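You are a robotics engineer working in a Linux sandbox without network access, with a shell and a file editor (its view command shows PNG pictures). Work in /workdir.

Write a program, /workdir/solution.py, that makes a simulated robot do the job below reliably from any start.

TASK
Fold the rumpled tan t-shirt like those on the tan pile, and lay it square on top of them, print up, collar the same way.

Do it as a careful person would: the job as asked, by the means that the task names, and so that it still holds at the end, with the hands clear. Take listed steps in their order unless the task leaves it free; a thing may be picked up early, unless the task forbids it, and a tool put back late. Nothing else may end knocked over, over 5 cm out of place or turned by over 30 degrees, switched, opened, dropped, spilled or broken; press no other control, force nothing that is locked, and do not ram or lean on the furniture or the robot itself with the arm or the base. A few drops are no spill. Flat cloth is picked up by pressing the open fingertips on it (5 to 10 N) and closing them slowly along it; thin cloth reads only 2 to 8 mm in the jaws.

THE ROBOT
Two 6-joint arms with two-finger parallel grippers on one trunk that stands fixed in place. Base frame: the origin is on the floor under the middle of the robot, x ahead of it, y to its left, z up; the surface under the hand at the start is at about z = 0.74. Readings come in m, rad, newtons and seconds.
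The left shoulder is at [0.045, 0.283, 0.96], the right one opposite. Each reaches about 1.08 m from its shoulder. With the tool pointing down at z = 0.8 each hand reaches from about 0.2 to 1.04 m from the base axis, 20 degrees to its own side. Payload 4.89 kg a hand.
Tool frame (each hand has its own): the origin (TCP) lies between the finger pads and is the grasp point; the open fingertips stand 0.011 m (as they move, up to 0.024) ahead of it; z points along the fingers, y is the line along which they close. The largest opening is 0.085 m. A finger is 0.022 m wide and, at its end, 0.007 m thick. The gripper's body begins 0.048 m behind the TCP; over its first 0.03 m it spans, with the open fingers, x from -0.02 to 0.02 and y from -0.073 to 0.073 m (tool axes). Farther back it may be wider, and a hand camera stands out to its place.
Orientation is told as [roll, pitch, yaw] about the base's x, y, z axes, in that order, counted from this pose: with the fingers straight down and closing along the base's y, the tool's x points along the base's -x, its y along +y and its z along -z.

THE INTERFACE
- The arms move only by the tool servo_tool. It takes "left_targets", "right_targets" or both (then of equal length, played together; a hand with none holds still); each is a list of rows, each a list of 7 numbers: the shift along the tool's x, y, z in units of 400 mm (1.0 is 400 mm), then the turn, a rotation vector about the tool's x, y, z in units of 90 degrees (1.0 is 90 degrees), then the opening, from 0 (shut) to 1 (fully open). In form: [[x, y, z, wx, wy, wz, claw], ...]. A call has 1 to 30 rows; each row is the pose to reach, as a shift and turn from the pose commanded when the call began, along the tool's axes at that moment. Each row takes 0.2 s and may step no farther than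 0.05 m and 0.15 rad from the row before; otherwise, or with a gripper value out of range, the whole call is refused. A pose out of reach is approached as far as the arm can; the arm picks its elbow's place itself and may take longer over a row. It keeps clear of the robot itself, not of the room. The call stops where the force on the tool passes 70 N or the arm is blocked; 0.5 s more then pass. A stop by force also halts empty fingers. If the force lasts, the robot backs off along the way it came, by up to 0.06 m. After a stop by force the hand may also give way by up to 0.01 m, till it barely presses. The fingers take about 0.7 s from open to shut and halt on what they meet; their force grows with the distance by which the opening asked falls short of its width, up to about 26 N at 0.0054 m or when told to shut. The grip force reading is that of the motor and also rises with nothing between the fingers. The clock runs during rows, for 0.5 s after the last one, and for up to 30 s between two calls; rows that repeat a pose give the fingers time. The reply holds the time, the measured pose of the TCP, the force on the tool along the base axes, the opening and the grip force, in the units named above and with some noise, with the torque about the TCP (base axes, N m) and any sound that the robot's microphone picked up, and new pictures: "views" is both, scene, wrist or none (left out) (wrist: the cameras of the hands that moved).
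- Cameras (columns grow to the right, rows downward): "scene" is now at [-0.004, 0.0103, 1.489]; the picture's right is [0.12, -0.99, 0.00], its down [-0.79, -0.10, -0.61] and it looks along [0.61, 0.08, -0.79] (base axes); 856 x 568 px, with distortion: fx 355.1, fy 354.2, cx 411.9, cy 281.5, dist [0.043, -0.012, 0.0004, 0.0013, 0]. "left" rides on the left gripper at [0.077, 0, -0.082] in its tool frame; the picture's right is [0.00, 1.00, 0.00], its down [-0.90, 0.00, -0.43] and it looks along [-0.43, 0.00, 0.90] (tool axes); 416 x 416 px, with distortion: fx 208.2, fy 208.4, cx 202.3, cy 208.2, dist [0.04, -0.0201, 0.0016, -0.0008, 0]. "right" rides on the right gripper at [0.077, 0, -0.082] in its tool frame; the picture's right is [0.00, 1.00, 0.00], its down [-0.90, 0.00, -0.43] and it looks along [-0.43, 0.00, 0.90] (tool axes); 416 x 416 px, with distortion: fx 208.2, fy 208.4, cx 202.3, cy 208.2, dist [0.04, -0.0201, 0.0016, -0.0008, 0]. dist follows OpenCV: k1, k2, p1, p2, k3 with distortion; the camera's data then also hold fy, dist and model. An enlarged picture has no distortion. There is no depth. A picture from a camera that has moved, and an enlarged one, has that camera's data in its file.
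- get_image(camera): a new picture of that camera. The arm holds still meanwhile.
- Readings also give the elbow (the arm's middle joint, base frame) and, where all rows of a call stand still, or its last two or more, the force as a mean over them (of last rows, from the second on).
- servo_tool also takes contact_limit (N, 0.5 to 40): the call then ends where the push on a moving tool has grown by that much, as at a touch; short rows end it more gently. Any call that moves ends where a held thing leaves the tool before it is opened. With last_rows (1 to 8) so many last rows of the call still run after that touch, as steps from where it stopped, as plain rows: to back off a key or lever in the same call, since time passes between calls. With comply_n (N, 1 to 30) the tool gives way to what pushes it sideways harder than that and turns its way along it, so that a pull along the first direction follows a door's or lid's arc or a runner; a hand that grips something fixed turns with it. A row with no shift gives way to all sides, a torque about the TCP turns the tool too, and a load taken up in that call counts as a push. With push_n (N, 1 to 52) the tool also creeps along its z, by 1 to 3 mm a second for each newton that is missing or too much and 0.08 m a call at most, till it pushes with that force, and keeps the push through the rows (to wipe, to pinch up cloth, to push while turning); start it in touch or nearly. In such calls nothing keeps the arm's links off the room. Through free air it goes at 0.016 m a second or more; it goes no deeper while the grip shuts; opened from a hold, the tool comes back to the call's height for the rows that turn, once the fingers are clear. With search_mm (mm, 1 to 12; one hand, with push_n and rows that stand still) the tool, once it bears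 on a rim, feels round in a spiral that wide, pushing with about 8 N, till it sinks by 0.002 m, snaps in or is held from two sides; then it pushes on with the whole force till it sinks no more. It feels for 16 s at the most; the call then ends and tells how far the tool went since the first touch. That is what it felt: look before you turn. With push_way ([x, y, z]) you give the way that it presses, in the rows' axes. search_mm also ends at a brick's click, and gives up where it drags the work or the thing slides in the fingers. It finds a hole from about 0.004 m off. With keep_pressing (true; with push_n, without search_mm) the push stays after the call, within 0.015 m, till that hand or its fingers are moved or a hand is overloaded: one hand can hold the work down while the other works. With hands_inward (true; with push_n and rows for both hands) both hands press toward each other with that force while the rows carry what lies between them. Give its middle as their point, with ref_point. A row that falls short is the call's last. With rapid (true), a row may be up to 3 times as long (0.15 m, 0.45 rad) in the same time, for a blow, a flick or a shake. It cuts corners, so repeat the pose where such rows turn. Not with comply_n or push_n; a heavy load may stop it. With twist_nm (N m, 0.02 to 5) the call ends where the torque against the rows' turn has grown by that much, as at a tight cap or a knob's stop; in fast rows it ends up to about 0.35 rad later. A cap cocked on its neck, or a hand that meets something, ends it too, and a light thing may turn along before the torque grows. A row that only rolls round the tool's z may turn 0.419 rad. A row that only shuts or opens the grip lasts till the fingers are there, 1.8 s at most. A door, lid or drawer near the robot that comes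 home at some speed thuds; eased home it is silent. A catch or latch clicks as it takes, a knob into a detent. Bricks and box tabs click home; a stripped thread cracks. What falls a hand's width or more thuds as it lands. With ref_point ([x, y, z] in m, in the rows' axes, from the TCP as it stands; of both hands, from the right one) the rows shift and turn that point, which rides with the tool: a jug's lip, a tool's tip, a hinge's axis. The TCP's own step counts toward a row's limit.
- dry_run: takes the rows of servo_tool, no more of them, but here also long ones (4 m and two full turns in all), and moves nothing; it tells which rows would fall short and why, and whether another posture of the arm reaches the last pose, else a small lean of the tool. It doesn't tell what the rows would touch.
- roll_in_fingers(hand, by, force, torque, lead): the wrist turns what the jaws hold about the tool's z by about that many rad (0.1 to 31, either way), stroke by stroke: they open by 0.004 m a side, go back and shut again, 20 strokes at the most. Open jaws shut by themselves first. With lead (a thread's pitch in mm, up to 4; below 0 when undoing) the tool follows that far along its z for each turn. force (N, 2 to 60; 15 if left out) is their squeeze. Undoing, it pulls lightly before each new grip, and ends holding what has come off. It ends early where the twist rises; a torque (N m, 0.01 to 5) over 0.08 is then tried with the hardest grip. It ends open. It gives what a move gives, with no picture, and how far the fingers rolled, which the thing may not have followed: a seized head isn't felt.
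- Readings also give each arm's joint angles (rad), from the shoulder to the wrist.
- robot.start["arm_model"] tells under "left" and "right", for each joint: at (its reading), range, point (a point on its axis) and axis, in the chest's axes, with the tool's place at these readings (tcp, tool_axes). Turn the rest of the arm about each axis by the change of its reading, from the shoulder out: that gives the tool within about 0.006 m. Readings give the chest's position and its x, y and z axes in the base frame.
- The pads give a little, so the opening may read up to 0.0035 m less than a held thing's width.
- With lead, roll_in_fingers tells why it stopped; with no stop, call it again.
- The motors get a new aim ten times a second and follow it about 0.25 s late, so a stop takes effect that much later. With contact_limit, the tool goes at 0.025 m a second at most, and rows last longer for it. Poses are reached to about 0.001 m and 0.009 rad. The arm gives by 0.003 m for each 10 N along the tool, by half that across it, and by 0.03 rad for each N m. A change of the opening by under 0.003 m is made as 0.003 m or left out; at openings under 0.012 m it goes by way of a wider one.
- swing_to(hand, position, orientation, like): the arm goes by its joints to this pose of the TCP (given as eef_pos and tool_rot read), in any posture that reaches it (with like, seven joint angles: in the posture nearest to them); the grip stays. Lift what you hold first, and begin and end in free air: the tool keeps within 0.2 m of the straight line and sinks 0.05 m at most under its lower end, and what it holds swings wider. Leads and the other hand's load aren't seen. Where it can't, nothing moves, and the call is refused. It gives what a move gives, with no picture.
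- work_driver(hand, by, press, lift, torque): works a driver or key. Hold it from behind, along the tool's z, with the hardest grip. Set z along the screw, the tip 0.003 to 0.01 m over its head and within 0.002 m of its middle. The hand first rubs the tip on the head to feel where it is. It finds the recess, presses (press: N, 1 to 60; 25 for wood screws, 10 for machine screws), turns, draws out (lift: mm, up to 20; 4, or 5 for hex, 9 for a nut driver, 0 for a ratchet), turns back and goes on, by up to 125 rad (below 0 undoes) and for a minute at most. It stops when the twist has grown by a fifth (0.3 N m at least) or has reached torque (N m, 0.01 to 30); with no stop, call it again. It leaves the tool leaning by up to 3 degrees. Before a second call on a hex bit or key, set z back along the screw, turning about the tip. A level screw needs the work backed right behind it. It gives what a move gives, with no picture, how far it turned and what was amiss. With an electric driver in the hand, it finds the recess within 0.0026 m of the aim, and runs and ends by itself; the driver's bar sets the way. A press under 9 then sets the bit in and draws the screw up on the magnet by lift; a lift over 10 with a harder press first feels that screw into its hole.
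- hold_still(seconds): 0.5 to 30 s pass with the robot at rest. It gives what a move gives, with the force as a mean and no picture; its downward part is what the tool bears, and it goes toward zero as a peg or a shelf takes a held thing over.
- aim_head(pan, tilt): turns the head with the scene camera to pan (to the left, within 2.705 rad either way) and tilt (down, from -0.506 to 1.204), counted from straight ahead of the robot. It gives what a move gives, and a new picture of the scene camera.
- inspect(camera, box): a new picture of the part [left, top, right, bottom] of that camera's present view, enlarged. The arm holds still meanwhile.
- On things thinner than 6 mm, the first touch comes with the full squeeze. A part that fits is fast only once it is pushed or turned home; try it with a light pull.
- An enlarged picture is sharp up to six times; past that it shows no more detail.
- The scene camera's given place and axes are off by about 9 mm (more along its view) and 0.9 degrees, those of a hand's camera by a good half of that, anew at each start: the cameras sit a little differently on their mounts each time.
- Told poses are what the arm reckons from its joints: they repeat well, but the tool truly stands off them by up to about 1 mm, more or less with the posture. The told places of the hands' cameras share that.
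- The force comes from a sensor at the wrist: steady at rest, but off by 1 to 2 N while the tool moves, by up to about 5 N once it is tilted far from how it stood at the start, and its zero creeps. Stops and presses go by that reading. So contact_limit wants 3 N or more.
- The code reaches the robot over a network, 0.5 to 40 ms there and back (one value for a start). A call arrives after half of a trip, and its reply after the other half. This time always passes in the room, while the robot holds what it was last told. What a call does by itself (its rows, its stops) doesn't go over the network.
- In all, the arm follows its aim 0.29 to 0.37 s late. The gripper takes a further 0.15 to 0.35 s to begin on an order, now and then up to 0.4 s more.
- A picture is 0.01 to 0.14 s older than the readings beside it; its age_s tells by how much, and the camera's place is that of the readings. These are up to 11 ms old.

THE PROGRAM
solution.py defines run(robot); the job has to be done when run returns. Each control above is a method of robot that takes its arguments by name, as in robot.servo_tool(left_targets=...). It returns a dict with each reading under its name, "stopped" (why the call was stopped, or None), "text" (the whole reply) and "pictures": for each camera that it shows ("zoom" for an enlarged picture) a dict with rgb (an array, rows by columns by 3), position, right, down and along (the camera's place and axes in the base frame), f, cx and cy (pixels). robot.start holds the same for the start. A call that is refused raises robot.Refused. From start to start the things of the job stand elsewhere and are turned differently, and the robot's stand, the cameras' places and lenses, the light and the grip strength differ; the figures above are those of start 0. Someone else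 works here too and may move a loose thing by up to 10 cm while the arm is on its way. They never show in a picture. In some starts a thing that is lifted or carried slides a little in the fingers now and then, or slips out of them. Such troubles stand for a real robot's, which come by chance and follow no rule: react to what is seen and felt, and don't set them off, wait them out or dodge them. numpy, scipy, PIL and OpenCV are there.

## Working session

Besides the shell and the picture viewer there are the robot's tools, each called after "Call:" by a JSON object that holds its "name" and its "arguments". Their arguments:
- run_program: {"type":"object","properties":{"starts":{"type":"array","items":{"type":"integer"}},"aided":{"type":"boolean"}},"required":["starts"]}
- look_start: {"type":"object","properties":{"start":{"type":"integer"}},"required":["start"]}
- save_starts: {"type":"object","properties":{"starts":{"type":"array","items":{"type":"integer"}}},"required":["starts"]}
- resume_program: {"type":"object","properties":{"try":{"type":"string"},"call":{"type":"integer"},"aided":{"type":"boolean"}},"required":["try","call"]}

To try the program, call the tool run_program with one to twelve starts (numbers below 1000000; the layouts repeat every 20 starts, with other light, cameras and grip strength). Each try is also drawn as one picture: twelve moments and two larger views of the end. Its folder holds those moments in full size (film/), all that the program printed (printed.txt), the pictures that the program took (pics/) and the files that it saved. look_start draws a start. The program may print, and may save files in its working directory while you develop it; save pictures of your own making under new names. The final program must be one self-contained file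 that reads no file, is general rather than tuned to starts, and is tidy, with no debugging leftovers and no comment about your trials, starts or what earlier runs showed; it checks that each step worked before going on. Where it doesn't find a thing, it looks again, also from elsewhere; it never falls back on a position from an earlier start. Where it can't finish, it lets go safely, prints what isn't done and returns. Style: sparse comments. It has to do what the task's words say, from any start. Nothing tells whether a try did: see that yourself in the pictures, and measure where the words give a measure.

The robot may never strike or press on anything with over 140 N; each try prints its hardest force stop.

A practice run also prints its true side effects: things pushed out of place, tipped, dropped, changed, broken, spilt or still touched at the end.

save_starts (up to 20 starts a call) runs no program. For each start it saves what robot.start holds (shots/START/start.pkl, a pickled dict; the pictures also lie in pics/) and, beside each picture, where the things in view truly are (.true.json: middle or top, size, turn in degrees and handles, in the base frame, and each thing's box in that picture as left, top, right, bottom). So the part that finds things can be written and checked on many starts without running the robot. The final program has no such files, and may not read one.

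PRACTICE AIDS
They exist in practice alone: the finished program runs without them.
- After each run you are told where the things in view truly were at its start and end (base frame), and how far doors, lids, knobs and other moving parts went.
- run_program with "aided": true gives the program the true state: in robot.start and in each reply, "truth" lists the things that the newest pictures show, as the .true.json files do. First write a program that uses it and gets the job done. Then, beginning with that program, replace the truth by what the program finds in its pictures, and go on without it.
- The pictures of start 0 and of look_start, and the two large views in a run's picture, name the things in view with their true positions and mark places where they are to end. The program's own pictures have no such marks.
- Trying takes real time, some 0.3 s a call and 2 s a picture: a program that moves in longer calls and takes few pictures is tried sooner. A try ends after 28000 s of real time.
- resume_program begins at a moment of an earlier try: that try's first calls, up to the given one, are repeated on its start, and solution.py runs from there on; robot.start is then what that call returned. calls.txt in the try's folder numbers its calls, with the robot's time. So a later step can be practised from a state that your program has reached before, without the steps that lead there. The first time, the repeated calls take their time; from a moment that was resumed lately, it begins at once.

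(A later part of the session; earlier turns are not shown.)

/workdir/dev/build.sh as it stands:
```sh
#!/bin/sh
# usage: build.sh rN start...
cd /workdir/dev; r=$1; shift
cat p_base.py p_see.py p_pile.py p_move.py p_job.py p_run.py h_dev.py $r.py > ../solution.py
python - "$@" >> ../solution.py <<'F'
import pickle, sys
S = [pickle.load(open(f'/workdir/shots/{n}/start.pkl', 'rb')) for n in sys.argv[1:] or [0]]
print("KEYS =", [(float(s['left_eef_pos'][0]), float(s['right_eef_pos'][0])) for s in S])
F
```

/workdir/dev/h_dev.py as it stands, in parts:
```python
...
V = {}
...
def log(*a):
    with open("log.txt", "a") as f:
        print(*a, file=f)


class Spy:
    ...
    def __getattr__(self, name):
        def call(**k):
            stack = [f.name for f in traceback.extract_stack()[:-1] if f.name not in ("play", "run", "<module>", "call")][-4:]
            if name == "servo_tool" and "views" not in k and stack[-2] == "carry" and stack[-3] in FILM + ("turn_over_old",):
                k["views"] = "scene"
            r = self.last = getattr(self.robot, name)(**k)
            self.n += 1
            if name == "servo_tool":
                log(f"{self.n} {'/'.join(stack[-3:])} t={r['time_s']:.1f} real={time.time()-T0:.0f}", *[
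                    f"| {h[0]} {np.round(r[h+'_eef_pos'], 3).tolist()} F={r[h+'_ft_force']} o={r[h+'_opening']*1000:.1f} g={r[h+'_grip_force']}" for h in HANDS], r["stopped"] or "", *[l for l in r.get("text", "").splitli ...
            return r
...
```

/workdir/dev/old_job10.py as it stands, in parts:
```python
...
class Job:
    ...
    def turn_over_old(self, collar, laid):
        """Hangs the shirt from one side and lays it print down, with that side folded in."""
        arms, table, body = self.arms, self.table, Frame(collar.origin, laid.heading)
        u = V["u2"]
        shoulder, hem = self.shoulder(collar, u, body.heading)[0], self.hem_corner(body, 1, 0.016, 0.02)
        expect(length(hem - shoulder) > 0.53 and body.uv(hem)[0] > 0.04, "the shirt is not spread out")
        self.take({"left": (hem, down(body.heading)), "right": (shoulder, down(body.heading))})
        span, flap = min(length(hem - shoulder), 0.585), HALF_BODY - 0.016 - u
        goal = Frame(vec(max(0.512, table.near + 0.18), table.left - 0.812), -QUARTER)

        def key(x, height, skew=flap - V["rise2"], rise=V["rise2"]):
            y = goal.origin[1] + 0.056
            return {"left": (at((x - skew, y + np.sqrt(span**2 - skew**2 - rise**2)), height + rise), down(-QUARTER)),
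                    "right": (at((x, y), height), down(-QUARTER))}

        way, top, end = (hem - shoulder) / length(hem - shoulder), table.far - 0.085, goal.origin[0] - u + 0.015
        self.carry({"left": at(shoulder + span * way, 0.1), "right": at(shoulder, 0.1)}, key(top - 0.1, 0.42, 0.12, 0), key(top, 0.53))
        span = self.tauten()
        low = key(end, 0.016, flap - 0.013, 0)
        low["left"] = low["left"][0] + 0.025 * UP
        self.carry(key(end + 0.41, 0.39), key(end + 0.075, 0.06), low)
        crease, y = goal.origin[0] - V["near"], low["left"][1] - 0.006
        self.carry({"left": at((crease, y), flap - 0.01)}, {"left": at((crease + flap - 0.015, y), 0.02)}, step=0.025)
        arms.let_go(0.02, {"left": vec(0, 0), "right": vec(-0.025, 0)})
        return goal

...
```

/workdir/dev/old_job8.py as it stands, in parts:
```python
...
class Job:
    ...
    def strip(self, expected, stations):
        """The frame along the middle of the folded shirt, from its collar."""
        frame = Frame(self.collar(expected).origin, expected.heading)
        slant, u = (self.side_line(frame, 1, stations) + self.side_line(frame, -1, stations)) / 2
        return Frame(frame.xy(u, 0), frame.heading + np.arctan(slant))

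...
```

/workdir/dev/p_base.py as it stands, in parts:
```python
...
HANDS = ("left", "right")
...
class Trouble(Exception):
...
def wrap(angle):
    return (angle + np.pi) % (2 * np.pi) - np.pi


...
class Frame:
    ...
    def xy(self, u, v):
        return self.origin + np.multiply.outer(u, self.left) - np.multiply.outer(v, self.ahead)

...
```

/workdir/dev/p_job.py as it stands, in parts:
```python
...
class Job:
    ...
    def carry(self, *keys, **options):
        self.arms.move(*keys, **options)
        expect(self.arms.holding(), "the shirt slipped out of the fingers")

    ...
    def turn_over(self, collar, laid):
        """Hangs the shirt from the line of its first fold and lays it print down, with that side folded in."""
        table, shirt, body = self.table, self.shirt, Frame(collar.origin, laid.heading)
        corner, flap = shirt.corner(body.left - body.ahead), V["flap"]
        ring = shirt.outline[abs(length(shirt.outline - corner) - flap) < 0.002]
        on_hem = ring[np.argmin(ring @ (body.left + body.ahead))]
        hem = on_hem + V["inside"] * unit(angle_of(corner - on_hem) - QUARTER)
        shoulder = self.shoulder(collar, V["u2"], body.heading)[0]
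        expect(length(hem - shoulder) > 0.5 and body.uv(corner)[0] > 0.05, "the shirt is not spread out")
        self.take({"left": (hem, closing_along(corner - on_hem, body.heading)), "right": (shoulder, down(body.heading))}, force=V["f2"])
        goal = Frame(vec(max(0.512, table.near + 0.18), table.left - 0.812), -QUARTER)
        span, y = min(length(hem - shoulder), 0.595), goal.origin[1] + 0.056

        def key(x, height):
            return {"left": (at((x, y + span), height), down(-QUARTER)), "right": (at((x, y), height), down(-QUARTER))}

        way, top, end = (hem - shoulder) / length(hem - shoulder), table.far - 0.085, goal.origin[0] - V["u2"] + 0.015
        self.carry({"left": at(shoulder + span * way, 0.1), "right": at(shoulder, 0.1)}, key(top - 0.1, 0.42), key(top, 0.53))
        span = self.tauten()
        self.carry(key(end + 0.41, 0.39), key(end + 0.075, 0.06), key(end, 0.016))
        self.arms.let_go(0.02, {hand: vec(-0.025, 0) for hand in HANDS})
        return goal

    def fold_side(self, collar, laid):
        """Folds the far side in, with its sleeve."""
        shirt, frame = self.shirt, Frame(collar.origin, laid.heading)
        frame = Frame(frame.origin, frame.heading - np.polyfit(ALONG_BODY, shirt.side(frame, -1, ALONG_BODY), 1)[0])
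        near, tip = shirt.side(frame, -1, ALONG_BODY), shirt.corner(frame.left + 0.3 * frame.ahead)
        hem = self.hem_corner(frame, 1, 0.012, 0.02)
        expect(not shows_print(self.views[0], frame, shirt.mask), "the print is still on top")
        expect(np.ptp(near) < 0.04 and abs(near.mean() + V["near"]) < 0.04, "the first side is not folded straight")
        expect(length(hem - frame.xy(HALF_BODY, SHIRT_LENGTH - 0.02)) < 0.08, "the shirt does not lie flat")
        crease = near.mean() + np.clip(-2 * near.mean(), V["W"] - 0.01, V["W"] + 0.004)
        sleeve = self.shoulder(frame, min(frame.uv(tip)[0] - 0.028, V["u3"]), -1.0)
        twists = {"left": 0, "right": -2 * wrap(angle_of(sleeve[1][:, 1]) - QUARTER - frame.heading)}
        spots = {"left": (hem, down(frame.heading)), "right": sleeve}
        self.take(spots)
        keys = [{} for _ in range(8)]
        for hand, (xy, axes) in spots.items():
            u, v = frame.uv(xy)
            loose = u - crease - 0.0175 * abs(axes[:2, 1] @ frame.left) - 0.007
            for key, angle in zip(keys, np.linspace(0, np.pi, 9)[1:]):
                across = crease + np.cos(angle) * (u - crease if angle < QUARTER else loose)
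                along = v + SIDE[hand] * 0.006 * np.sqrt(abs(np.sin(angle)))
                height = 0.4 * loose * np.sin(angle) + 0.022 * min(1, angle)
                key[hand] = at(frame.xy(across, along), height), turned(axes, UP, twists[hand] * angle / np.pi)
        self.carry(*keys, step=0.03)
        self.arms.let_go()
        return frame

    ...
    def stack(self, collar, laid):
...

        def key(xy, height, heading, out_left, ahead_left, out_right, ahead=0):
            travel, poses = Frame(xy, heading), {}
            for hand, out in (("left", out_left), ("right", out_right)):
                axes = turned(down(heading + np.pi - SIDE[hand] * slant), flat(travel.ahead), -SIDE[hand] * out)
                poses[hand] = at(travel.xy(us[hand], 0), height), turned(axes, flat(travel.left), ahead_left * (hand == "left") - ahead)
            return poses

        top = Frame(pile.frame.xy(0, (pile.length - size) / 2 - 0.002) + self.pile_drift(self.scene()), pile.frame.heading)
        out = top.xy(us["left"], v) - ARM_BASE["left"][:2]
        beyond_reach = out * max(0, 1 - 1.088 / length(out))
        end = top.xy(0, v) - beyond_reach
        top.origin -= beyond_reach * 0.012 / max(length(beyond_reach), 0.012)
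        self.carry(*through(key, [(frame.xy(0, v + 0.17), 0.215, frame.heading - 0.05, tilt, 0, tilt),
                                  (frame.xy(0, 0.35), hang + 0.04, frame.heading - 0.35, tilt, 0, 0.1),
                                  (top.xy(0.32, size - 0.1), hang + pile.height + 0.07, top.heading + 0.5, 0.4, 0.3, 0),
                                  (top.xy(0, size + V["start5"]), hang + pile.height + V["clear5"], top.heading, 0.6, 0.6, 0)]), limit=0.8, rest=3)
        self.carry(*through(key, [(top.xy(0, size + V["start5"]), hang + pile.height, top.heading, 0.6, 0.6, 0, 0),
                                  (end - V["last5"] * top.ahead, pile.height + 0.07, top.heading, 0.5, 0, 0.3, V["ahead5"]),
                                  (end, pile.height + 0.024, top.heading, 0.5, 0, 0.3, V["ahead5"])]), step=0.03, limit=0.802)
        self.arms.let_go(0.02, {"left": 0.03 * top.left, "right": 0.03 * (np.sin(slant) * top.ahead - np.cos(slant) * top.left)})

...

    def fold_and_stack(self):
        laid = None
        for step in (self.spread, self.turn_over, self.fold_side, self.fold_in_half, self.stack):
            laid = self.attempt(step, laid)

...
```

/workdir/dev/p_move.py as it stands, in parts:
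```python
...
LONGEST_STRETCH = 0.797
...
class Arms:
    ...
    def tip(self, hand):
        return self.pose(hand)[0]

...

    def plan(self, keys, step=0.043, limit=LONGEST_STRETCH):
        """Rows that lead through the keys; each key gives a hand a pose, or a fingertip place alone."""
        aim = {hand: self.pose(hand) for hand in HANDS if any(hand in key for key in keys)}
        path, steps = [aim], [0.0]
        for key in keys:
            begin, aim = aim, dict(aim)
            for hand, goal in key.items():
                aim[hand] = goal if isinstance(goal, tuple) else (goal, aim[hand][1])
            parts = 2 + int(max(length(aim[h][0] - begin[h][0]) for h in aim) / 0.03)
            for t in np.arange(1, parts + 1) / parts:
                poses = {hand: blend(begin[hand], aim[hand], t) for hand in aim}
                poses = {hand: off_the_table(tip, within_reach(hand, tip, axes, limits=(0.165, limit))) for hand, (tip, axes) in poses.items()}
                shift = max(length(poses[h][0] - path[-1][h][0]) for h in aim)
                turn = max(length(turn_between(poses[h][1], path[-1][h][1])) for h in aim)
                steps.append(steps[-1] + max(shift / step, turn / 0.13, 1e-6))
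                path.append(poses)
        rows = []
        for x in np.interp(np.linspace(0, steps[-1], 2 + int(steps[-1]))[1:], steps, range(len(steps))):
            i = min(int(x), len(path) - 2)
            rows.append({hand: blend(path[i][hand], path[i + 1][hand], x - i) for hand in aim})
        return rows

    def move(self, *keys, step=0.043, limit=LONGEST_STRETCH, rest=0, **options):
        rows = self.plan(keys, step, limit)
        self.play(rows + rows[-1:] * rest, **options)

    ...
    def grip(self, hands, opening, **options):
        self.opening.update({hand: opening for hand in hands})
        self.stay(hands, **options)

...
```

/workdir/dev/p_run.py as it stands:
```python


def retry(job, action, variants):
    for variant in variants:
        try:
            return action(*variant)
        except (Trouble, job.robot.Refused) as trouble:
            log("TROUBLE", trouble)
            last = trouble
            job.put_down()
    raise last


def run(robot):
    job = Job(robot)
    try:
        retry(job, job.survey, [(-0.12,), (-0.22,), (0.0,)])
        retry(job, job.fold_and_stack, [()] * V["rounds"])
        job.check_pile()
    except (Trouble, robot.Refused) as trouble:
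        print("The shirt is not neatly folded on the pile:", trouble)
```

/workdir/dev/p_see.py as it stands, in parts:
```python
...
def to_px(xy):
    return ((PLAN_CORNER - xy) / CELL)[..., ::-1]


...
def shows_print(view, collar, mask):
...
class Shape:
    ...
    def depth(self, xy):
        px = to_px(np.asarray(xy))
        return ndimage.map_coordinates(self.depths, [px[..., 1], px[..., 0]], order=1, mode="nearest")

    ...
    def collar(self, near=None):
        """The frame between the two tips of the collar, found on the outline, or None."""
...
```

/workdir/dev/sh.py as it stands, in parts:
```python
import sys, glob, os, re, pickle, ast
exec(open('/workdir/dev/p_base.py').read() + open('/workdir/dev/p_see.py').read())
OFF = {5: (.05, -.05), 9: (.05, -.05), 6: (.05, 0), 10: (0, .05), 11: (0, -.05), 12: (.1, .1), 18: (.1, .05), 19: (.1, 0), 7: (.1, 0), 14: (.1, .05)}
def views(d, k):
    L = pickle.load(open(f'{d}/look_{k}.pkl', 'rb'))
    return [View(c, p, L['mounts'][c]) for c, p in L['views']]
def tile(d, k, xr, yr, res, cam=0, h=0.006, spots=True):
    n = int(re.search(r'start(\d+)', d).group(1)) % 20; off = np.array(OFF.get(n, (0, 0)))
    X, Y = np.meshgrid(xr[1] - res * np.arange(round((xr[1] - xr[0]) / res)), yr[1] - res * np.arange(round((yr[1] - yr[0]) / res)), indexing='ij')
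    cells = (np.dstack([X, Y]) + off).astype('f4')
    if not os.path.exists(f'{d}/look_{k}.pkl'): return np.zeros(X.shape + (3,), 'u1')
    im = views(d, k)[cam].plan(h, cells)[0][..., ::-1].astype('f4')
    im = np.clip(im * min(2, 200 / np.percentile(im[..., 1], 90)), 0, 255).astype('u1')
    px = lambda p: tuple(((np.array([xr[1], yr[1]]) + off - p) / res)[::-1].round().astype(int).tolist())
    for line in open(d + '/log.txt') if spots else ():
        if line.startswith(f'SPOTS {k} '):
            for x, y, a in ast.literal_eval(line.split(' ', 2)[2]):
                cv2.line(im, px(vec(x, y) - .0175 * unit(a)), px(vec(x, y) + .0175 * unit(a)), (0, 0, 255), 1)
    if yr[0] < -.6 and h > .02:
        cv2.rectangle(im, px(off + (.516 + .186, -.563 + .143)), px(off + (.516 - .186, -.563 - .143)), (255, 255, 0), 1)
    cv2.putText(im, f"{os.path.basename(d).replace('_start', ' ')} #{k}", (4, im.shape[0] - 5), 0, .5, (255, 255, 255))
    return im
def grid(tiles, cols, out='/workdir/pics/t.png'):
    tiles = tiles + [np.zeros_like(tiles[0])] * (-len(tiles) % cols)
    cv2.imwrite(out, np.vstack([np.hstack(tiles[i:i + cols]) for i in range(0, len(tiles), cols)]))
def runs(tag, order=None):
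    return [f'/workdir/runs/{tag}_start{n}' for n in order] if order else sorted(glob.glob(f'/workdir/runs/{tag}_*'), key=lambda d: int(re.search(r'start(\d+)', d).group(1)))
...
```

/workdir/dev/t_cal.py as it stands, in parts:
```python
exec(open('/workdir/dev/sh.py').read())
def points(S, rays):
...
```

View /workdir/pics/t.png

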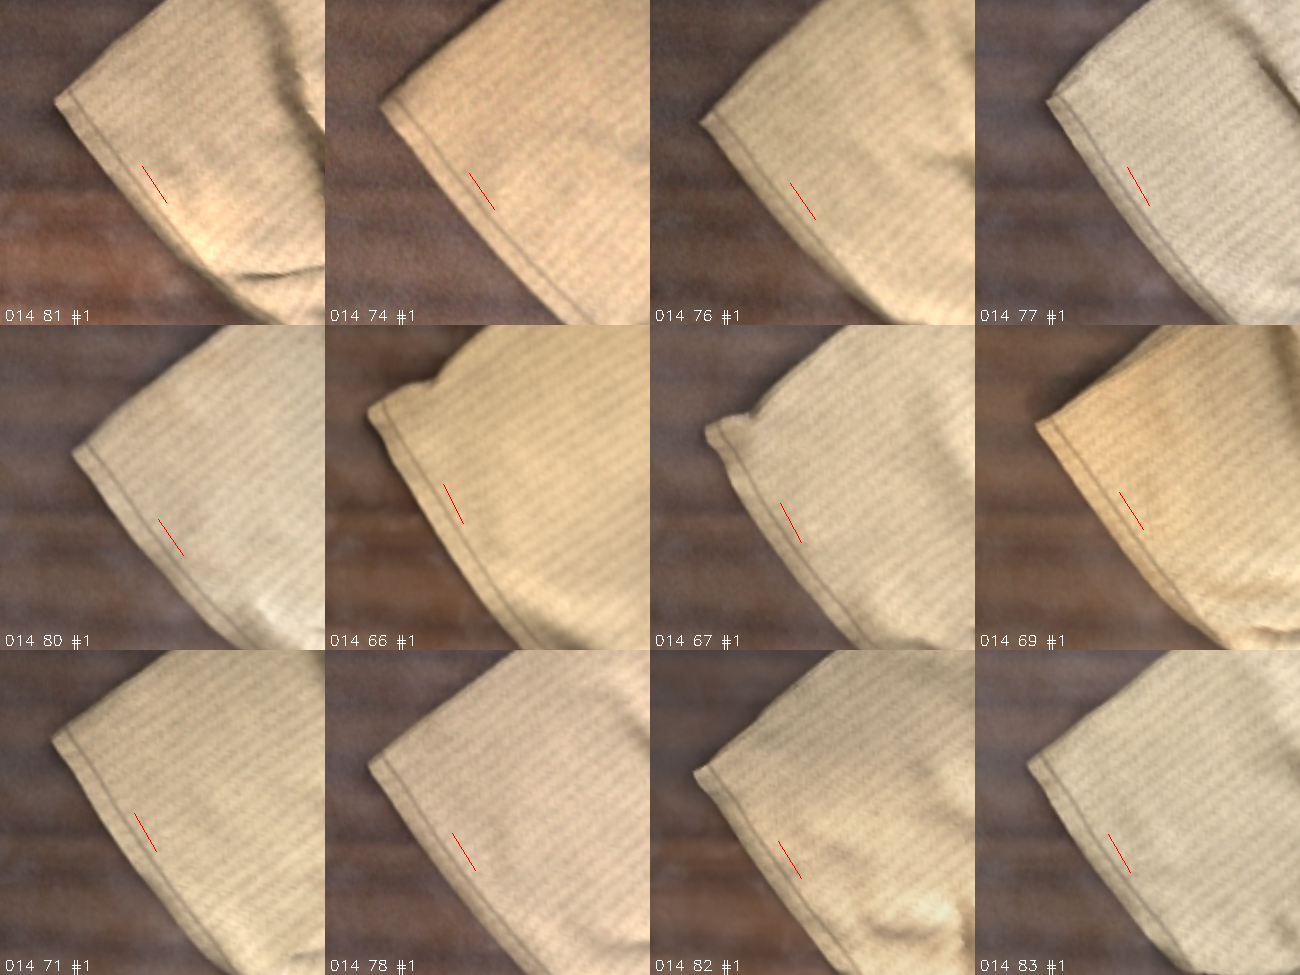

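```bash
cd /workdir; python - <<'F'
p='/workdir/dev/p_move.py'; s=open(p).read()
s=s.replace("def plan(self, keys, step=0.043, limit=LONGEST_STRETCH):","def plan(self, keys, step=0.043, limit=LONGEST_STRETCH, braking=0):")
s=s.replace('''        rows = []
        for x in np.interp(np.linspace(0, steps[-1], 2 + int(steps[-1]))[1:], steps, range(len(steps))):
''','''        rows, pace = [], np.minimum(1, np.arange(1 + int(steps[-1] + braking / 2), 0, -1) / (braking + 1))
        for x in np.interp(np.cumsum(pace) / pace.sum() * steps[-1], steps, range(len(steps))):
''')
s=s.replace('''limit=LONGEST_STRETCH, rest=0, **options):
        rows = self.plan(keys, step, limit)''','''limit=LONGEST_STRETCH, braking=0, rest=0, **options):
        rows = self.plan(keys, step, limit, braking)''')
open(p,'w').write(s)
p='/workdir/dev/p_job.py'; s=open(p).read()
s=s.replace('''        shoulder = self.shoulder(collar, V["u2"], body.heading)[0]
''','''        u = next((u for u in (V["u2"], 0.12) if shirt.depth(collar.xy(u + 0.012, 0.07)) > 0), 0.1)
        shoulder = self.shoulder(collar, u, body.heading)[0]
''')
s=s.replace('goal.origin[0] - V["u2"] + 0.015','goal.origin[0] - u + 0.015')
s=s.replace('''    def fold_side(self''','''    def turn_back(self, collar, _):
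        """Brings the print on top again, if the shirt was left lying on it."""
        laid_out = self.shirt.depth(collar.xy(0, 0.5)) > 0 and abs(wrap(collar.heading + 1.3)) < 0.6
        if laid_out and not shows_print(self.views[0], collar, self.shirt.mask):
            self.turn_over(collar, collar)

    def fold_side(self''')
s=s.replace('''    def fold_and_stack(self):
        laid = None
''','''    def fold_and_stack(self, anew):
        laid = self.attempt(self.turn_back, None) if anew else None
''')
s=s.replace("limit=0.8, rest=3)","limit=0.8, braking=6, rest=4)")
s=s.replace("pile.frame.xy(0, (pile.length - size) / 2 - 0.002)","pile.frame.xy(-0.005, (pile.length - size) / 2 - 0.002)")
open(p,'w').write(s)
p='/workdir/dev/p_run.py'; s=open(p).read()
s=s.replace('[()] * V["rounds"]','[(False,)] + [(True,)] * V["rounds"]')
open(p,'w').write(s)
p='/workdir/dev/h_dev.py'; s=open(p).read()
s=s.replace(' + ("turn_over_old",)','')
s+='''
plain_attempt, plain_tauten = Job.attempt, Job.tauten


def attempt(self, step, laid):
    log("STEP", step.__name__, "next look", getattr(self, "looks", -1) + 1)
    if V.get("fail") == step.__name__:
        V["fail"] = None
        raise Trouble("injected")
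    return plain_attempt(self, step, laid)


def tauten(self):
    if V.get("fail") in HANDS:
        hand, V["fail"] = V["fail"], None
        self.arms.grip([hand], 0.03)
        self.arms.grip([hand], 0)
        self.carry({hand: self.arms.tip(hand)})
    return plain_tauten(self)


Job.attempt, Job.tauten = attempt, tauten
'''
open(p,'w').write(s)
F
cat > dev/r12.py <<'F'


OPTIONS = dict(rounds=2, flap=0.101, inside=0.042, f2=9, u2=0.139, near=0.129, W=0.26, u3=0.31, hem=0.08,
               bite5=0.032, slant5=0.15, scoop=0.18, start5=0.035, clear5=0.055, ahead5=(0.45, 0.7), last5=(0.018, 0.018, 0.008, 0.008),
               fail=(None,) * 8 + ("fold_side", "fold_in_half", "stack", "left"))
F
dev/build.sh r12 84 85 87 88 89 91 92 99 93 95 96 97; python dev/fake2.py 0 5 7 12 2>&1 | tail -12
```

```text
  time 43 calls 17
start 5 [ 0.05 -0.05]
The shirt is not neatly folded on the pile: input and output rank must be > 0
  time 43 calls 17
start 7 [0.1 0. ]
The shirt is not neatly folded on the pile: input and output rank must be > 0
  time 42 calls 17
start 12 [0.1 0.1]
  11 attempt/spread n=25 clear 0.025 (1, 6, 21) st 0.546..0.797 q6 2.73 sinq5 0.84 [0.63 0.5  1.46] 34 [0.36 0.33 1.48] 59
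  12 attempt/spread n=24 clear 0.029 (1, 6, 2) st 0.527..0.796 q6 2.70 sinq5 0.85 [ 0.93 -0.06  0.78] 24 [ 0.68 -0.23  0.78] 11
The shirt is not neatly folded on the pile: input and output rank must be > 0
  time 43 calls 17
```

```bash
cd /workdir; python - <<'F'
p='/workdir/dev/p_see.py'; s=open(p).read()
s=s.replace('''        px = to_px(np.asarray(xy))
        return ndimage.map_coordinates(self.depths, [px[..., 1], px[..., 0]], order=1, mode="nearest")''','''        cols, rows = to_px(np.atleast_2d(xy)).T
        return ndimage.map_coordinates(self.depths, [rows, cols], order=1, mode="nearest").squeeze()''')
open(p,'w').write(s)
F
dev/build.sh r12 84 85 87 88 89 91 92 99 93 95 96 97; python dev/fake2.py 0 5 7 12 2>&1 | tail -14; cat dev/fake2.py | head -70
```

```text
  50 take/hover n=30 clear 0.019 (7, 6, 28) st 0.309..0.768 q6 1.64 sinq5 1.00 [0.46 0.45 0.84] 0 [0.62 0.41 0.84] 42
  51 take/hover n=1 clear 0.010 (7, 5, 0) st 0.303..0.789 q6 1.74 sinq5 1.00 [0.46 0.46 0.83] 0 [0.63 0.45 0.83] 45
  52 take/pinch n=5 clear 0.011 (7, 5, 0) st 0.284..0.793 q6 1.74 sinq5 1.00 [0.46 0.46 0.77] 0 [0.63 0.45 0.77] 45
  53 press/stay n=3 clear 0.012 (7, 5, 0) st 0.284..0.793 q6 1.74 sinq5 1.00 [0.46 0.46 0.77] 0 [0.63 0.45 0.77] 45
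  54 grip/stay n=1 clear 0.012 (7, 5, 0) st 0.284..0.793 q6 1.74 sinq5 1.00 [0.46 0.46 0.77] 0 [0.63 0.45 0.77] 45
  55 attempt/spread n=30 clear 0.014 (7, 5, 0) st 0.296..0.796 q6 2.81 sinq5 0.87 [0.55 0.45 1.47] 29 [0.4  0.34 1.47] 61
  56 attempt/spread n=1 clear 0.057 (1, 6, 0) st 0.794..0.795 q6 2.89 sinq5 0.85 [0.54 0.45 1.49] 32 [0.39 0.35 1.48] 65
  57 attempt/spread n=24 clear -0.005 (4, 5, 10) st 0.568..0.797 q6 2.86 sinq5 0.86 [ 0.86 -0.13  0.78] 18 [ 0.72 -0.21  0.78] 11
  58 grip/stay n=1 clear 0.028 (6, 6, 0) st 0.569..0.795 q6 1.86 sinq5 0.98 [ 0.86 -0.13  0.78] 18 [ 0.72 -0.21  0.78] 11
  59 spread/let_go n=4 clear 0.026 (6, 6, 3) st 0.572..0.794 q6 1.87 sinq5 0.98 [ 0.85 -0.13  0.87] 18 [ 0.71 -0.21  0.87] 11
  87 attempt/fold_in_half n=25 clear 0.037 (4, 5, 14) st 0.316..0.796 q6 1.91 sinq5 0.99 [0.67 0.45 0.78] 14 [0.44 0.45 0.78] 11
  89 fold_in_half/let_go n=8 clear 0.037 (0, 4, 7) st 0.576..0.795 q6 1.61 sinq5 0.99 [0.7  0.46 0.87] 14 [0.42 0.45 0.87] 11
The shirt is not neatly folded on the pile: the shirt is not on the pile
  time 272 calls 106
import sys, pickle, os, numpy as np, importlib.util, types
sys.path.insert(0, '/workdir/dev')
from scipy.spatial.transform import Rotation as Rot
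import kin
spec = importlib.util.spec_from_file_location('sol', '/workdir/solution.py'); m = importlib.util.module_from_spec(spec); spec.loader.exec_module(m)
OFF = {5: (.05, -.05), 9: (.05, -.05), 6: (.05, 0), 10: (0, .05), 11: (0, -.05), 12: (.1, .1), 18: (.1, .05), 19: (.1, 0), 7: (.1, 0)}
VERB = '-v' in sys.argv
class Fake:
    Refused = RuntimeError
    def __init__(self, n):
        self.start = pickle.load(open(f'/workdir/shots/{n}/start.pkl', 'rb')); self.s = dict(self.start); self.n = 0
        self.P = {h: (np.array(self.s[h+'_eef_pos']), kin.ori()) for h in kin.HANDS}; self.q6 = {}
    def servo_tool(self, **k):
        self.n += 1; rows = {}; self.s = dict(self.s)
        for h in kin.HANDS:
            t = k.get(h + '_targets')
            if t:
                p, R = self.P[h]; rows[h] = [(p + R @ np.array(r[:3]) * .4, R @ Rot.from_rotvec(np.array(r[3:6]) * np.pi / 2).as_matrix()) for r in t]
                for a, b in zip([(p, R)] + rows[h], rows[h]):
                    if np.linalg.norm(a[0]-b[0]) > .0485 or Rot.from_matrix(a[1].T @ b[1]).magnitude() > .14: print('  STEP', self.n, h, np.linalg.norm(a[0]-b[0]), Rot.from_matrix(a[1].T @ b[1]).magnitude())
                n = len(t); self.s[h+'_opening'] = max(t[-1][6] * .085, .004)
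        worst = (9,); st = q6 = 0; q5 = 9; lean = 0; mn = 9
        for i in range(n):
            for h in rows: self.P[h] = rows[h][i]
            L = {h: kin.links(h, *self.P[h]) for h in kin.HANDS}
            worst = min(worst, kin.clear(L['left'][0], L['right'][0]) + (i,)); st = max(st, *[L[h][1] for h in L]); q6 = max(q6, *[abs(L[h][2]) for h in L])
            mn = min(mn, *[L[h][1] for h in L]); q5 = min(q5, *[np.sin(L[h][3]) for h in L])
        import traceback
        where = '/'.join([f.name for f in traceback.extract_stack() if f.name not in ('play', 'run', '<module>', 'call', 'servo_tool', 'move', 'travel', 'wrapped', 'carry')][-2:])
        if VERB or worst[0] < 0.04 or st > 0.806 or q6 > 2.85 or q5 < .4 or mn < .16: print(f'  {self.n} {where} n={n} clear {worst[0]:.3f} {worst[1:]} st {mn:.3f}..{st:.3f} q6 {q6:.2f} sinq5 {q5:.2f}', *[f'{self.P[h][0].round(2)} {np.degrees(np.arccos(min(1,-self.P[h][1][2,2]))):.0f}' for h in kin.HANDS])
        self.s['time_s'] += n * .2 + .5
        for h in kin.HANDS:
            p, R = self.P[h]
            self.s[h+'_ft_force'] = [0, 0, k.get('push_n', 0)]
            self.s[h+'_eef_pos'] = list(p); self.s[h+'_tool_rot'] = list(Rot.from_matrix(R @ kin.DOWN).as_euler('xyz'))
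        if 'tauten' in where:
            self.pull = getattr(self, 'pull', 0) + .35; self.s['right_ft_force'] = [0, self.pull**2, 0]
        return self.s
    def aim_head(self, **k): return self.s
    def inspect(self, **k): return {'pictures': {'zoom': self.start['pictures']['scene']}}
TOP = [(0, .018), (.04, .014), (.06, .009), (.079, 0), (.088, .01), (.098, .019), (.125, .032), (.14, .037)]
FULL = TOP + [(.205, .07), (.36, .19), (.29, .3), (.235, .27), (.235, .688)]
def shape(frame, left, right):
    u, v = np.array(left + [(-a, b) for a, b in right[::-1]]).T
    return m.Shape(m.polygon(frame.xy(u, v)))
os.makedirs('/tmp/fake', exist_ok=True); os.chdir('/tmp/fake')
import json
for n in map(int, [a for a in sys.argv[1:] if a != '-v']):
    d = np.array(OFF.get(n, (0, 0))); print('start', n, d)
    t = [t for t in json.load(open(f'/workdir/shots/{n}/pics/000_scene.true.json'))['things'] if t['name'] == 'tan t-shirt'][0]
    a, c = np.array(t['own_corners'][2:4]); yaw = np.arctan2(-(c - a)[0], (c - a)[1]) - 0.045
    table = types.SimpleNamespace(near=.27+d[0], far=.977+d[0], left=.437+d[1], right=-.762+d[1], cloth=lambda v, *a, **k: state['shape'].mask & (len(v) != 2), tone=lambda v, h: (state["shape"].mask * 0., state['shape'].mask | True))
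    if not hasattr(m, 'P0'): m.P0 = m.Pile
    pile = object.__new__(m.P0); pile.__dict__.update(height=.034, width=.287, length=.357, frame=m.Frame(d + (.689, -.56), 0.015), view=None)
    m.Pile = lambda *a: pile; m.drift = lambda *a: np.zeros(2); m.shows_print = lambda *a: state['print']
    state = {'shape': shape(m.Frame(np.array(t['neck'][:2]) + .017 * m.unit(yaw), yaw), FULL[:-1] + [(.2, .35)], FULL[:-1] + [(.2, .35)])}
    m.fit_mounts = lambda views: {c: np.zeros(6) for c in m.CAMERAS}; m.Table = lambda v: table
    def find_pile(self, *a): self.pile = self.measure_pile(d + (.516, -.563), None)
    m.Job.find_pile = find_pile
    if not hasattr(m, 'orig'): m.orig = {k: getattr(m.Job, k) for k in m.FILM}
    S = TOP[:-1] + [(.132, .035), (.132, .688)]; Q = S[:-1] + [(.135, .37)]
    for name, (l, r) in zip(m.FILM, ((FULL, FULL), (FULL, S), (S, S), (Q, Q))):
        def wrapped(self, *a, name=name, l=l, r=r):
            f = m.orig[name](self, *a); state['shape'] = shape(f, l, r); state['print'] = name == 'fold_in_half'; return f
        setattr(m.Job, name, wrapped)
    f = Fake(n); m.run(f); os.system('grep -E "TROUBLE|MISSED" log.txt; rm log.txt'); print('  time', round(f.s['time_s']), 'calls', f.n)
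```

Call:
{"name": "run_program", "arguments": {"starts": [84,85,87,88,89,91,92,99,93,95,96,97]}}

```text
start 84: the program ran to its end; ended at 206 s after 79 calls; force stops 0; side effects: none; picture: runs/015_start84/film.png
truly, at the start (base frame, m): tan t-shirt middle [0.53, -0.01, 0.751], its own corners (two of the hem, then the upper outer ends) [[0.602, -0.046, 0.764], [0.375, 0.082, 0.763], [0.607, -0.306, 0.741], [0.456, 0.285, 0.741]], the middle of its top edge [0.732, 0.056, 0.742], 46% lying open; folded tan t-shirt middle [0.516, -0.563, 0.769], turned -89.0 degrees; folded tan t-shirt middle [0.522, -0.558, 0.749], turned -91.0 degrees
truly, at the end (base frame, m): tan t-shirt middle [0.469, -0.588, 0.795], its own corners (two of the hem, then the upper outer ends) [[0.329, -0.639, 0.757], [0.578, -0.667, 0.781], [0.46, -0.59, 0.796], [0.476, -0.479, 0.78]], the middle of its top edge [0.675, -0.554, 0.781], 30% lying open; folded tan t-shirt middle [0.516, -0.563, 0.769], turned -89.0 degrees; folded tan t-shirt middle [0.522, -0.558, 0.749], turned -91.0 degrees
The shirt is not neatly folded on the pile: the shirt does not lie square on the pile

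start 85: the program ran to its end; ended at 216 s after 77 calls; force stops 0; side effects: none; picture: runs/015_start85/film.png
truly, at the start (base frame, m): tan t-shirt middle [0.582, -0.064, 0.751], its own corners (two of the hem, then the upper outer ends) [[0.659, -0.091, 0.764], [0.417, 0.006, 0.763], [0.697, -0.348, 0.741], [0.471, 0.219, 0.741]], the middle of its top edge [0.774, 0.026, 0.742], 46% lying open; folded tan t-shirt middle [0.566, -0.612, 0.769], turned -89.0 degrees; folded tan t-shirt middle [0.572, -0.608, 0.749], turned -91.0 degrees
truly, at the end (base frame, m): tan t-shirt middle [0.534, -0.615, 0.792], its own corners (two of the hem, then the upper outer ends) [[0.668, -0.568, 0.783], [0.667, -0.662, 0.793], [0.508, -0.676, 0.789], [0.566, -0.635, 0.802]], the middle of its top edge [0.72, -0.613, 0.781], 29% lying open; folded tan t-shirt middle [0.567, -0.612, 0.769], turned -89.0 degrees; folded tan t-shirt middle [0.572, -0.608, 0.749], turned -91.0 degrees

start 87: the program ran to its end; ended at 211 s after 78 calls; force stops 0; side effects: none; picture: runs/015_start87/film.png
truly, at the start (base frame, m): tan t-shirt middle [0.661, 0.041, 0.751], its own corners (two of the hem, then the upper outer ends) [[0.722, -0.012, 0.764], [0.535, 0.17, 0.764], [0.66, -0.265, 0.741], [0.665, 0.345, 0.741]], the middle of its top edge [0.873, 0.053, 0.742], 46% lying open; folded tan t-shirt middle [0.616, -0.563, 0.769], turned -89.0 degrees; folded tan t-shirt middle [0.622, -0.558, 0.749], turned -91.0 degrees
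truly, at the end (base frame, m): tan t-shirt middle [0.566, -0.543, 0.792], its own corners (two of the hem, then the upper outer ends) [[0.727, -0.483, 0.781], [0.443, -0.404, 0.742], [0.504, -0.686, 0.78], [0.604, -0.496, 0.78]], the middle of its top edge [0.776, -0.566, 0.781], 31% lying open; folded tan t-shirt middle [0.616, -0.563, 0.769], turned -89.0 degrees; folded tan t-shirt middle [0.622, -0.558, 0.749], turned -91.0 degrees
The shirt is not neatly folded on the pile: the shirt does not lie square on the pile

start 88: the program ran to its end; ended at 216 s after 79 calls; force stops 0; side effects: none; picture: runs/015_start88/film.png
truly, at the start (base frame, m): tan t-shirt middle [0.534, 0.013, 0.751], its own corners (two of the hem, then the upper outer ends) [[0.609, -0.017, 0.764], [0.373, 0.092, 0.763], [0.636, -0.277, 0.741], [0.437, 0.301, 0.741]], the middle of its top edge [0.73, 0.094, 0.742], 46% lying open; folded tan t-shirt middle [0.516, -0.563, 0.769], turned -89.0 degrees; folded tan t-shirt middle [0.522, -0.558, 0.749], turned -91.0 degrees
truly, at the end (base frame, m): tan t-shirt middle [0.492, -0.565, 0.792], its own corners (two of the hem, then the upper outer ends) [[0.633, -0.538, 0.783], [0.626, -0.612, 0.79], [0.453, -0.587, 0.792], [0.542, -0.616, 0.804]], the middle of its top edge [0.676, -0.565, 0.781], 28% lying open; folded tan t-shirt middle [0.516, -0.563, 0.769], turned -89.0 degrees; folded tan t-shirt middle [0.522, -0.558, 0.749], turned -91.0 degrees

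start 89: the program ran to its end; ended at 199 s after 75 calls; force stops 0; side effects: none; picture: runs/015_start89/film.png
truly, at the start (base frame, m): tan t-shirt middle [0.613, -0.06, 0.751], its own corners (two of the hem, then the upper outer ends) [[0.68, -0.107, 0.764], [0.475, 0.054, 0.764], [0.645, -0.365, 0.741], [0.586, 0.243, 0.741]], the middle of its top edge [0.823, -0.026, 0.742], 46% lying open; folded tan t-shirt middle [0.566, -0.612, 0.769], turned -89.0 degrees; folded tan t-shirt middle [0.572, -0.608, 0.749], turned -91.0 degrees
truly, at the end (base frame, m): tan t-shirt middle [0.534, -0.606, 0.791], its own corners (two of the hem, then the upper outer ends) [[0.666, -0.587, 0.784], [0.677, -0.668, 0.79], [0.522, -0.573, 0.788], [0.593, -0.656, 0.789]], the middle of its top edge [0.717, -0.601, 0.781], 27% lying open; folded tan t-shirt middle [0.567, -0.612, 0.769], turned -89.0 degrees; folded tan t-shirt middle [0.572, -0.608, 0.749], turned -91.0 degrees; stew carton middle [0.674, 0.609, 0.809], turned -91.0 degrees; heater sleeve middle [0.674, 0.656, 0.806], turned -91.0 degrees

start 91: the program ran to its end; ended at 221 s after 79 calls; force stops 0; side effects: none; picture: runs/015_start91/film.png
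truly, at the start (base frame, m): tan t-shirt middle [0.544, -0.002, 0.751], its own corners (two of the hem, then the upper outer ends) [[0.619, -0.032, 0.764], [0.383, 0.077, 0.763], [0.645, -0.291, 0.741], [0.447, 0.286, 0.741]], the middle of its top edge [0.74, 0.079, 0.742], 46% lying open; folded tan t-shirt middle [0.516, -0.612, 0.769], turned -89.0 degrees; folded tan t-shirt middle [0.522, -0.608, 0.749], turned -91.0 degrees
truly, at the end (base frame, m): tan t-shirt middle [0.465, -0.592, 0.79], its own corners (two of the hem, then the upper outer ends) [[0.602, -0.513, 0.781], [0.325, -0.438, 0.742], [0.455, -0.67, 0.78], [0.482, -0.534, 0.78]], the middle of its top edge [0.681, -0.616, 0.781], 33% lying open; folded tan t-shirt middle [0.517, -0.612, 0.769], turned -89.0 degrees; folded tan t-shirt middle [0.522, -0.608, 0.749], turned -91.0 degrees; stew carton middle [0.624, 0.609, 0.809], turned -91.0 degrees; heater sleeve middle [0.624, 0.656, 0.806], turned -91.0 degrees
The shirt is not neatly folded on the pile: the shirt does not lie square on the pile

start 92: the program ran to its end; ended at 222 s after 90 calls; force stops 2, the hardest at 104 N; side effects: none; picture: runs/015_start92/film.png
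truly, at the start (base frame, m): tan t-shirt middle [0.656, 0.123, 0.751], its own corners (two of the hem, then the upper outer ends) [[0.728, 0.087, 0.764], [0.501, 0.216, 0.763], [0.732, -0.173, 0.741], [0.584, 0.419, 0.741]], the middle of its top edge [0.858, 0.188, 0.742], 46% lying open; folded tan t-shirt middle [0.616, -0.463, 0.769], turned -89.0 degrees; folded tan t-shirt middle [0.622, -0.458, 0.749], turned -91.0 degrees; stew carton middle [0.724, 0.759, 0.809], turned -91.0 degrees
truly, at the end (base frame, m): tan t-shirt middle [0.548, 0.316, 0.753], its own corners (two of the hem, then the upper outer ends) [[0.509, 0.44, 0.752], [0.558, 0.449, 0.749], [0.553, 0.286, 0.747], [0.586, 0.395, 0.766]], the middle of its top edge [0.541, 0.503, 0.742], 28% lying open; stew carton middle [0.724, 0.759, 0.809], turned -91.0 degrees; heater sleeve middle [0.724, 0.806, 0.806], turned -91.0 degrees; pouch rack middle [0.724, 0.829, 0.764], turned -90.0 degrees; sundries pack middle [0.724, 0.853, 0.798], turned -91.0 degrees; cake pouch middle [0.666, 0.9, 0.802], turned -91.0 degrees
The shirt is not neatly folded on the pile: an arm fell short of its aim

start 99: the program ran to its end; ended at 212 s after 78 calls; force stops 0; side effects: none; picture: runs/015_start99/film.png
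truly, at the start (base frame, m): tan t-shirt middle [0.669, 0.007, 0.751], its own corners (two of the hem, then the upper outer ends) [[0.736, -0.039, 0.764], [0.53, 0.121, 0.763], [0.702, -0.297, 0.741], [0.64, 0.31, 0.741]], the middle of its top edge [0.879, 0.042, 0.742], 46% lying open; folded tan t-shirt middle [0.616, -0.563, 0.769], turned -89.0 degrees; folded tan t-shirt middle [0.622, -0.558, 0.749], turned -91.0 degrees
truly, at the end (base frame, m): tan t-shirt middle [0.593, -0.562, 0.792], its own corners (two of the hem, then the upper outer ends) [[0.735, -0.555, 0.787], [0.733, -0.614, 0.789], [0.548, -0.564, 0.789], [0.645, -0.617, 0.805]], the middle of its top edge [0.771, -0.565, 0.781], 28% lying open; folded tan t-shirt middle [0.616, -0.563, 0.769], turned -89.0 degrees; folded tan t-shirt middle [0.622, -0.558, 0.749], turned -91.0 degrees

start 93: the program ran to its end; ended at 310 s after 125 calls; force stops 0; side effects: none; picture: runs/015_start93/film.png
truly, at the start (base frame, m): tan t-shirt middle [0.568, 0.01, 0.751], its own corners (two of the hem, then the upper outer ends) [[0.644, -0.018, 0.764], [0.404, 0.083, 0.763], [0.679, -0.276, 0.741], [0.461, 0.294, 0.741]], the middle of its top edge [0.761, 0.098, 0.742], 46% lying open; folded tan t-shirt middle [0.516, -0.563, 0.769], turned -89.0 degrees; folded tan t-shirt middle [0.522, -0.558, 0.749], turned -91.0 degrees; stew carton middle [0.624, 0.659, 0.809], turned -91.0 degrees
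truly, at the end (base frame, m): tan t-shirt middle [0.463, -0.588, 0.797], its own corners (two of the hem, then the upper outer ends) [[0.303, -0.684, 0.742], [0.567, -0.655, 0.781], [0.45, -0.598, 0.797], [0.464, -0.45, 0.78]], the middle of its top edge [0.668, -0.555, 0.781], 30% lying open; folded tan t-shirt middle [0.516, -0.563, 0.769], turned -89.0 degrees; folded tan t-shirt middle [0.522, -0.558, 0.749], turned -91.0 degrees
The shirt is not neatly folded on the pile: the shirt does not lie square on the pile

start 95: the program ran to its end; ended at 358 s after 134 calls; force stops 0; side effects: none; picture: runs/015_start95/film.png
truly, at the start (base frame, m): tan t-shirt middle [0.565, 0.028, 0.751], its own corners (two of the hem, then the upper outer ends) [[0.636, -0.013, 0.764], [0.417, 0.129, 0.763], [0.625, -0.273, 0.741], [0.51, 0.327, 0.741]], the middle of its top edge [0.771, 0.081, 0.742], 46% lying open; folded tan t-shirt middle [0.516, -0.563, 0.769], turned -89.0 degrees; folded tan t-shirt middle [0.522, -0.558, 0.749], turned -91.0 degrees
truly, at the end (base frame, m): tan t-shirt middle [0.495, -0.565, 0.792], its own corners (two of the hem, then the upper outer ends) [[0.634, -0.556, 0.781], [0.637, -0.641, 0.793], [0.464, -0.571, 0.784], [0.548, -0.61, 0.796]], the middle of its top edge [0.674, -0.565, 0.781], 29% lying open; folded tan t-shirt middle [0.516, -0.562, 0.769], turned -89.0 degrees; folded tan t-shirt middle [0.522, -0.558, 0.749], turned -91.0 degrees; stew carton middle [0.624, 0.659, 0.809], turned -91.0 degrees

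start 96: the program ran to its end; ended at 237 s after 97 calls; force stops 0; side effects: none; picture: runs/015_start96/film.png
truly, at the start (base frame, m): tan t-shirt middle [0.556, 0.0, 0.751], its own corners (two of the hem, then the upper outer ends) [[0.618, -0.052, 0.764], [0.426, 0.125, 0.763], [0.562, -0.306, 0.741], [0.553, 0.304, 0.741]], the middle of its top edge [0.767, 0.017, 0.742], 46% lying open; folded tan t-shirt middle [0.516, -0.563, 0.769], turned -89.0 degrees
truly, at the end (base frame, m): tan t-shirt middle [0.567, -0.059, 0.747], its own corners (two of the hem, then the upper outer ends) [[0.52, 0.278, 0.745], [0.687, 0.238, 0.742], [0.814, -0.142, 0.741], [0.539, -0.251, 0.761]], the middle of its top edge [0.543, -0.327, 0.743], 70% lying open
The shirt is not neatly folded on the pile: the shirt is not spread out

start 97: the program ran to its end; ended at 96 s after 40 calls; force stops 0; side effects: none; picture: runs/015_start97/film.png
truly, at the start (base frame, m): tan t-shirt middle [0.564, -0.024, 0.751], its own corners (two of the hem, then the upper outer ends) [[0.628, -0.074, 0.764], [0.431, 0.097, 0.763], [0.58, -0.33, 0.741], [0.552, 0.28, 0.741]], the middle of its top edge [0.775, -0.001, 0.742], 46% lying open; folded tan t-shirt middle [0.516, -0.563, 0.769], turned -89.0 degrees; folded tan t-shirt middle [0.522, -0.558, 0.749], turned -91.0 degrees
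truly, at the end (base frame, m): tan t-shirt middle [0.593, -0.187, 0.763], its own corners (two of the hem, then the upper outer ends) [[0.702, -0.227, 0.759], [0.741, -0.152, 0.742], [0.42, -0.207, 0.741], [0.644, -0.258, 0.747]], the middle of its top edge [0.672, -0.342, 0.742], 24% lying open
The shirt is not neatly folded on the pile: the collar lies toward the robot
```

```bash
cd /workdir; python - <<'F'
exec(open('/workdir/dev/sh.py').read())
R=runs('015',[84, 85, 87, 88, 89, 91, 92, 99, 93, 95, 96, 97])
grid([tile(d,'end',(0.28,0.74),(-0.79,-0.34),0.0013,cam=1,h=.05) for d in R],4)
def last(d,step):
    k=[int(l.split()[-1]) for l in open(d+'/log.txt') if l.startswith('STEP '+step+' ')]
    return k[-1] if k else 99
grid([tile(d,last(d,'stack'),(0.28,0.74),(-0.05,0.48),0.0015,cam=1,h=.012) for d in R],4,'/workdir/pics/t2.png')
for d in R:
    print(d[-2:], *[re.sub(r'np.float64','',re.sub(r'(\.\d\d\d)\d+',r'\1',l.strip()))[:90] for l in open(d+'/log.txt') if re.match('CHECK|HELD|TROUBLE|MISSED|NOTE',l)],sep=' ')
F
```

```text
84 NOTE lifted [(0.0), (0.0)] [] HELD ((0.103), (0.094)) ((-0.103), (0.091)) size 0.367 CHECK 0.069 0.287 0.386 [-0.006 -0.005 -0.016 -0.017] [0.007 0.014 0.043 0.035]
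85 NOTE lifted [(0.0), (0.0)] [] HELD ((0.113), (0.097)) ((-0.103), (0.096)) size 0.369 CHECK 0.066 0.299 0.350 [-0.01   0.     0.007 -0.004] [0.014 0.008 0.002 0.007]
87 NOTE lifted [(0.0), (0.0)] [] HELD ((0.096), (0.100)) ((-0.101), (0.098)) size 0.364 CHECK 0.078 0.282 0.398 [-0.001 -0.005  0.006  0.009] [0.016 0.009 0.05  0.058]
88 NOTE lifted [(0.0), (0.0)] [] HELD ((0.107), (0.096)) ((-0.100), (0.093)) size 0.366 CHECK 0.054 0.298 0.355 [-0.007  0.003  0.009 -0.001] [ 0.008  0.003 -0.001  0.004]
89 NOTE lifted [(0.0), (0.0)] [] HELD ((0.104), (0.092)) ((-0.108), (0.093)) size 0.363 CHECK 0.060 0.297 0.354 [-0.003  0.006  0.014  0.006] [0.014 0.007 0.001 0.008]
91 NOTE lifted [(0.0), (0.0)] [] HELD ((0.103), (0.101)) ((-0.099), (0.101)) size 0.369 CHECK 0.072 0.314 0.407 [-0.024  0.002  0.029  0.003] [ 0.017 -0.004  0.045  0.066]
92 TROUBLE stopped in row 2 (left hand): the force on the tool passed its limit at 104 N (the TROUBLE stopped in row 1 (right hand): the force on the tool passed its limit at 70 N (the TROUBLE an arm fell short of its aim
99 NOTE lifted [(0.0), (0.0)] [] HELD ((0.103), (0.088)) ((-0.101), (0.084)) size 0.350 CHECK 0.058 0.297 0.357 [-0.011 -0.004  0.017  0.01 ] [ 0.012 -0.005 -0.01   0.008]
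93 TROUBLE injected NOTE lifted [(0.0), (0.0)] [] HELD ((0.101), (0.099)) ((-0.103), (0.100)) size 0.364 CHECK 0.052 0.301 0.403 [ 0.009  0.024 -0.013 -0.028] [-0.014  0.014  0.059  0.031]
95 TROUBLE injected NOTE lifted [(0.0), (0.0)] [] HELD ((0.107), (0.095)) ((-0.101), (0.092)) size 0.358 CHECK 0.060 0.309 0.352 [-0.016 -0.001  0.015  0.   ] [ 0.016  0.002 -0.011  0.003]
96 TROUBLE injected TROUBLE the shirt does not lie flat TROUBLE the shirt is not spread out
97 TROUBLE the shirt slipped out of the fingers TROUBLE the collar lies toward the robot TROUBLE the collar lies toward the robot
```

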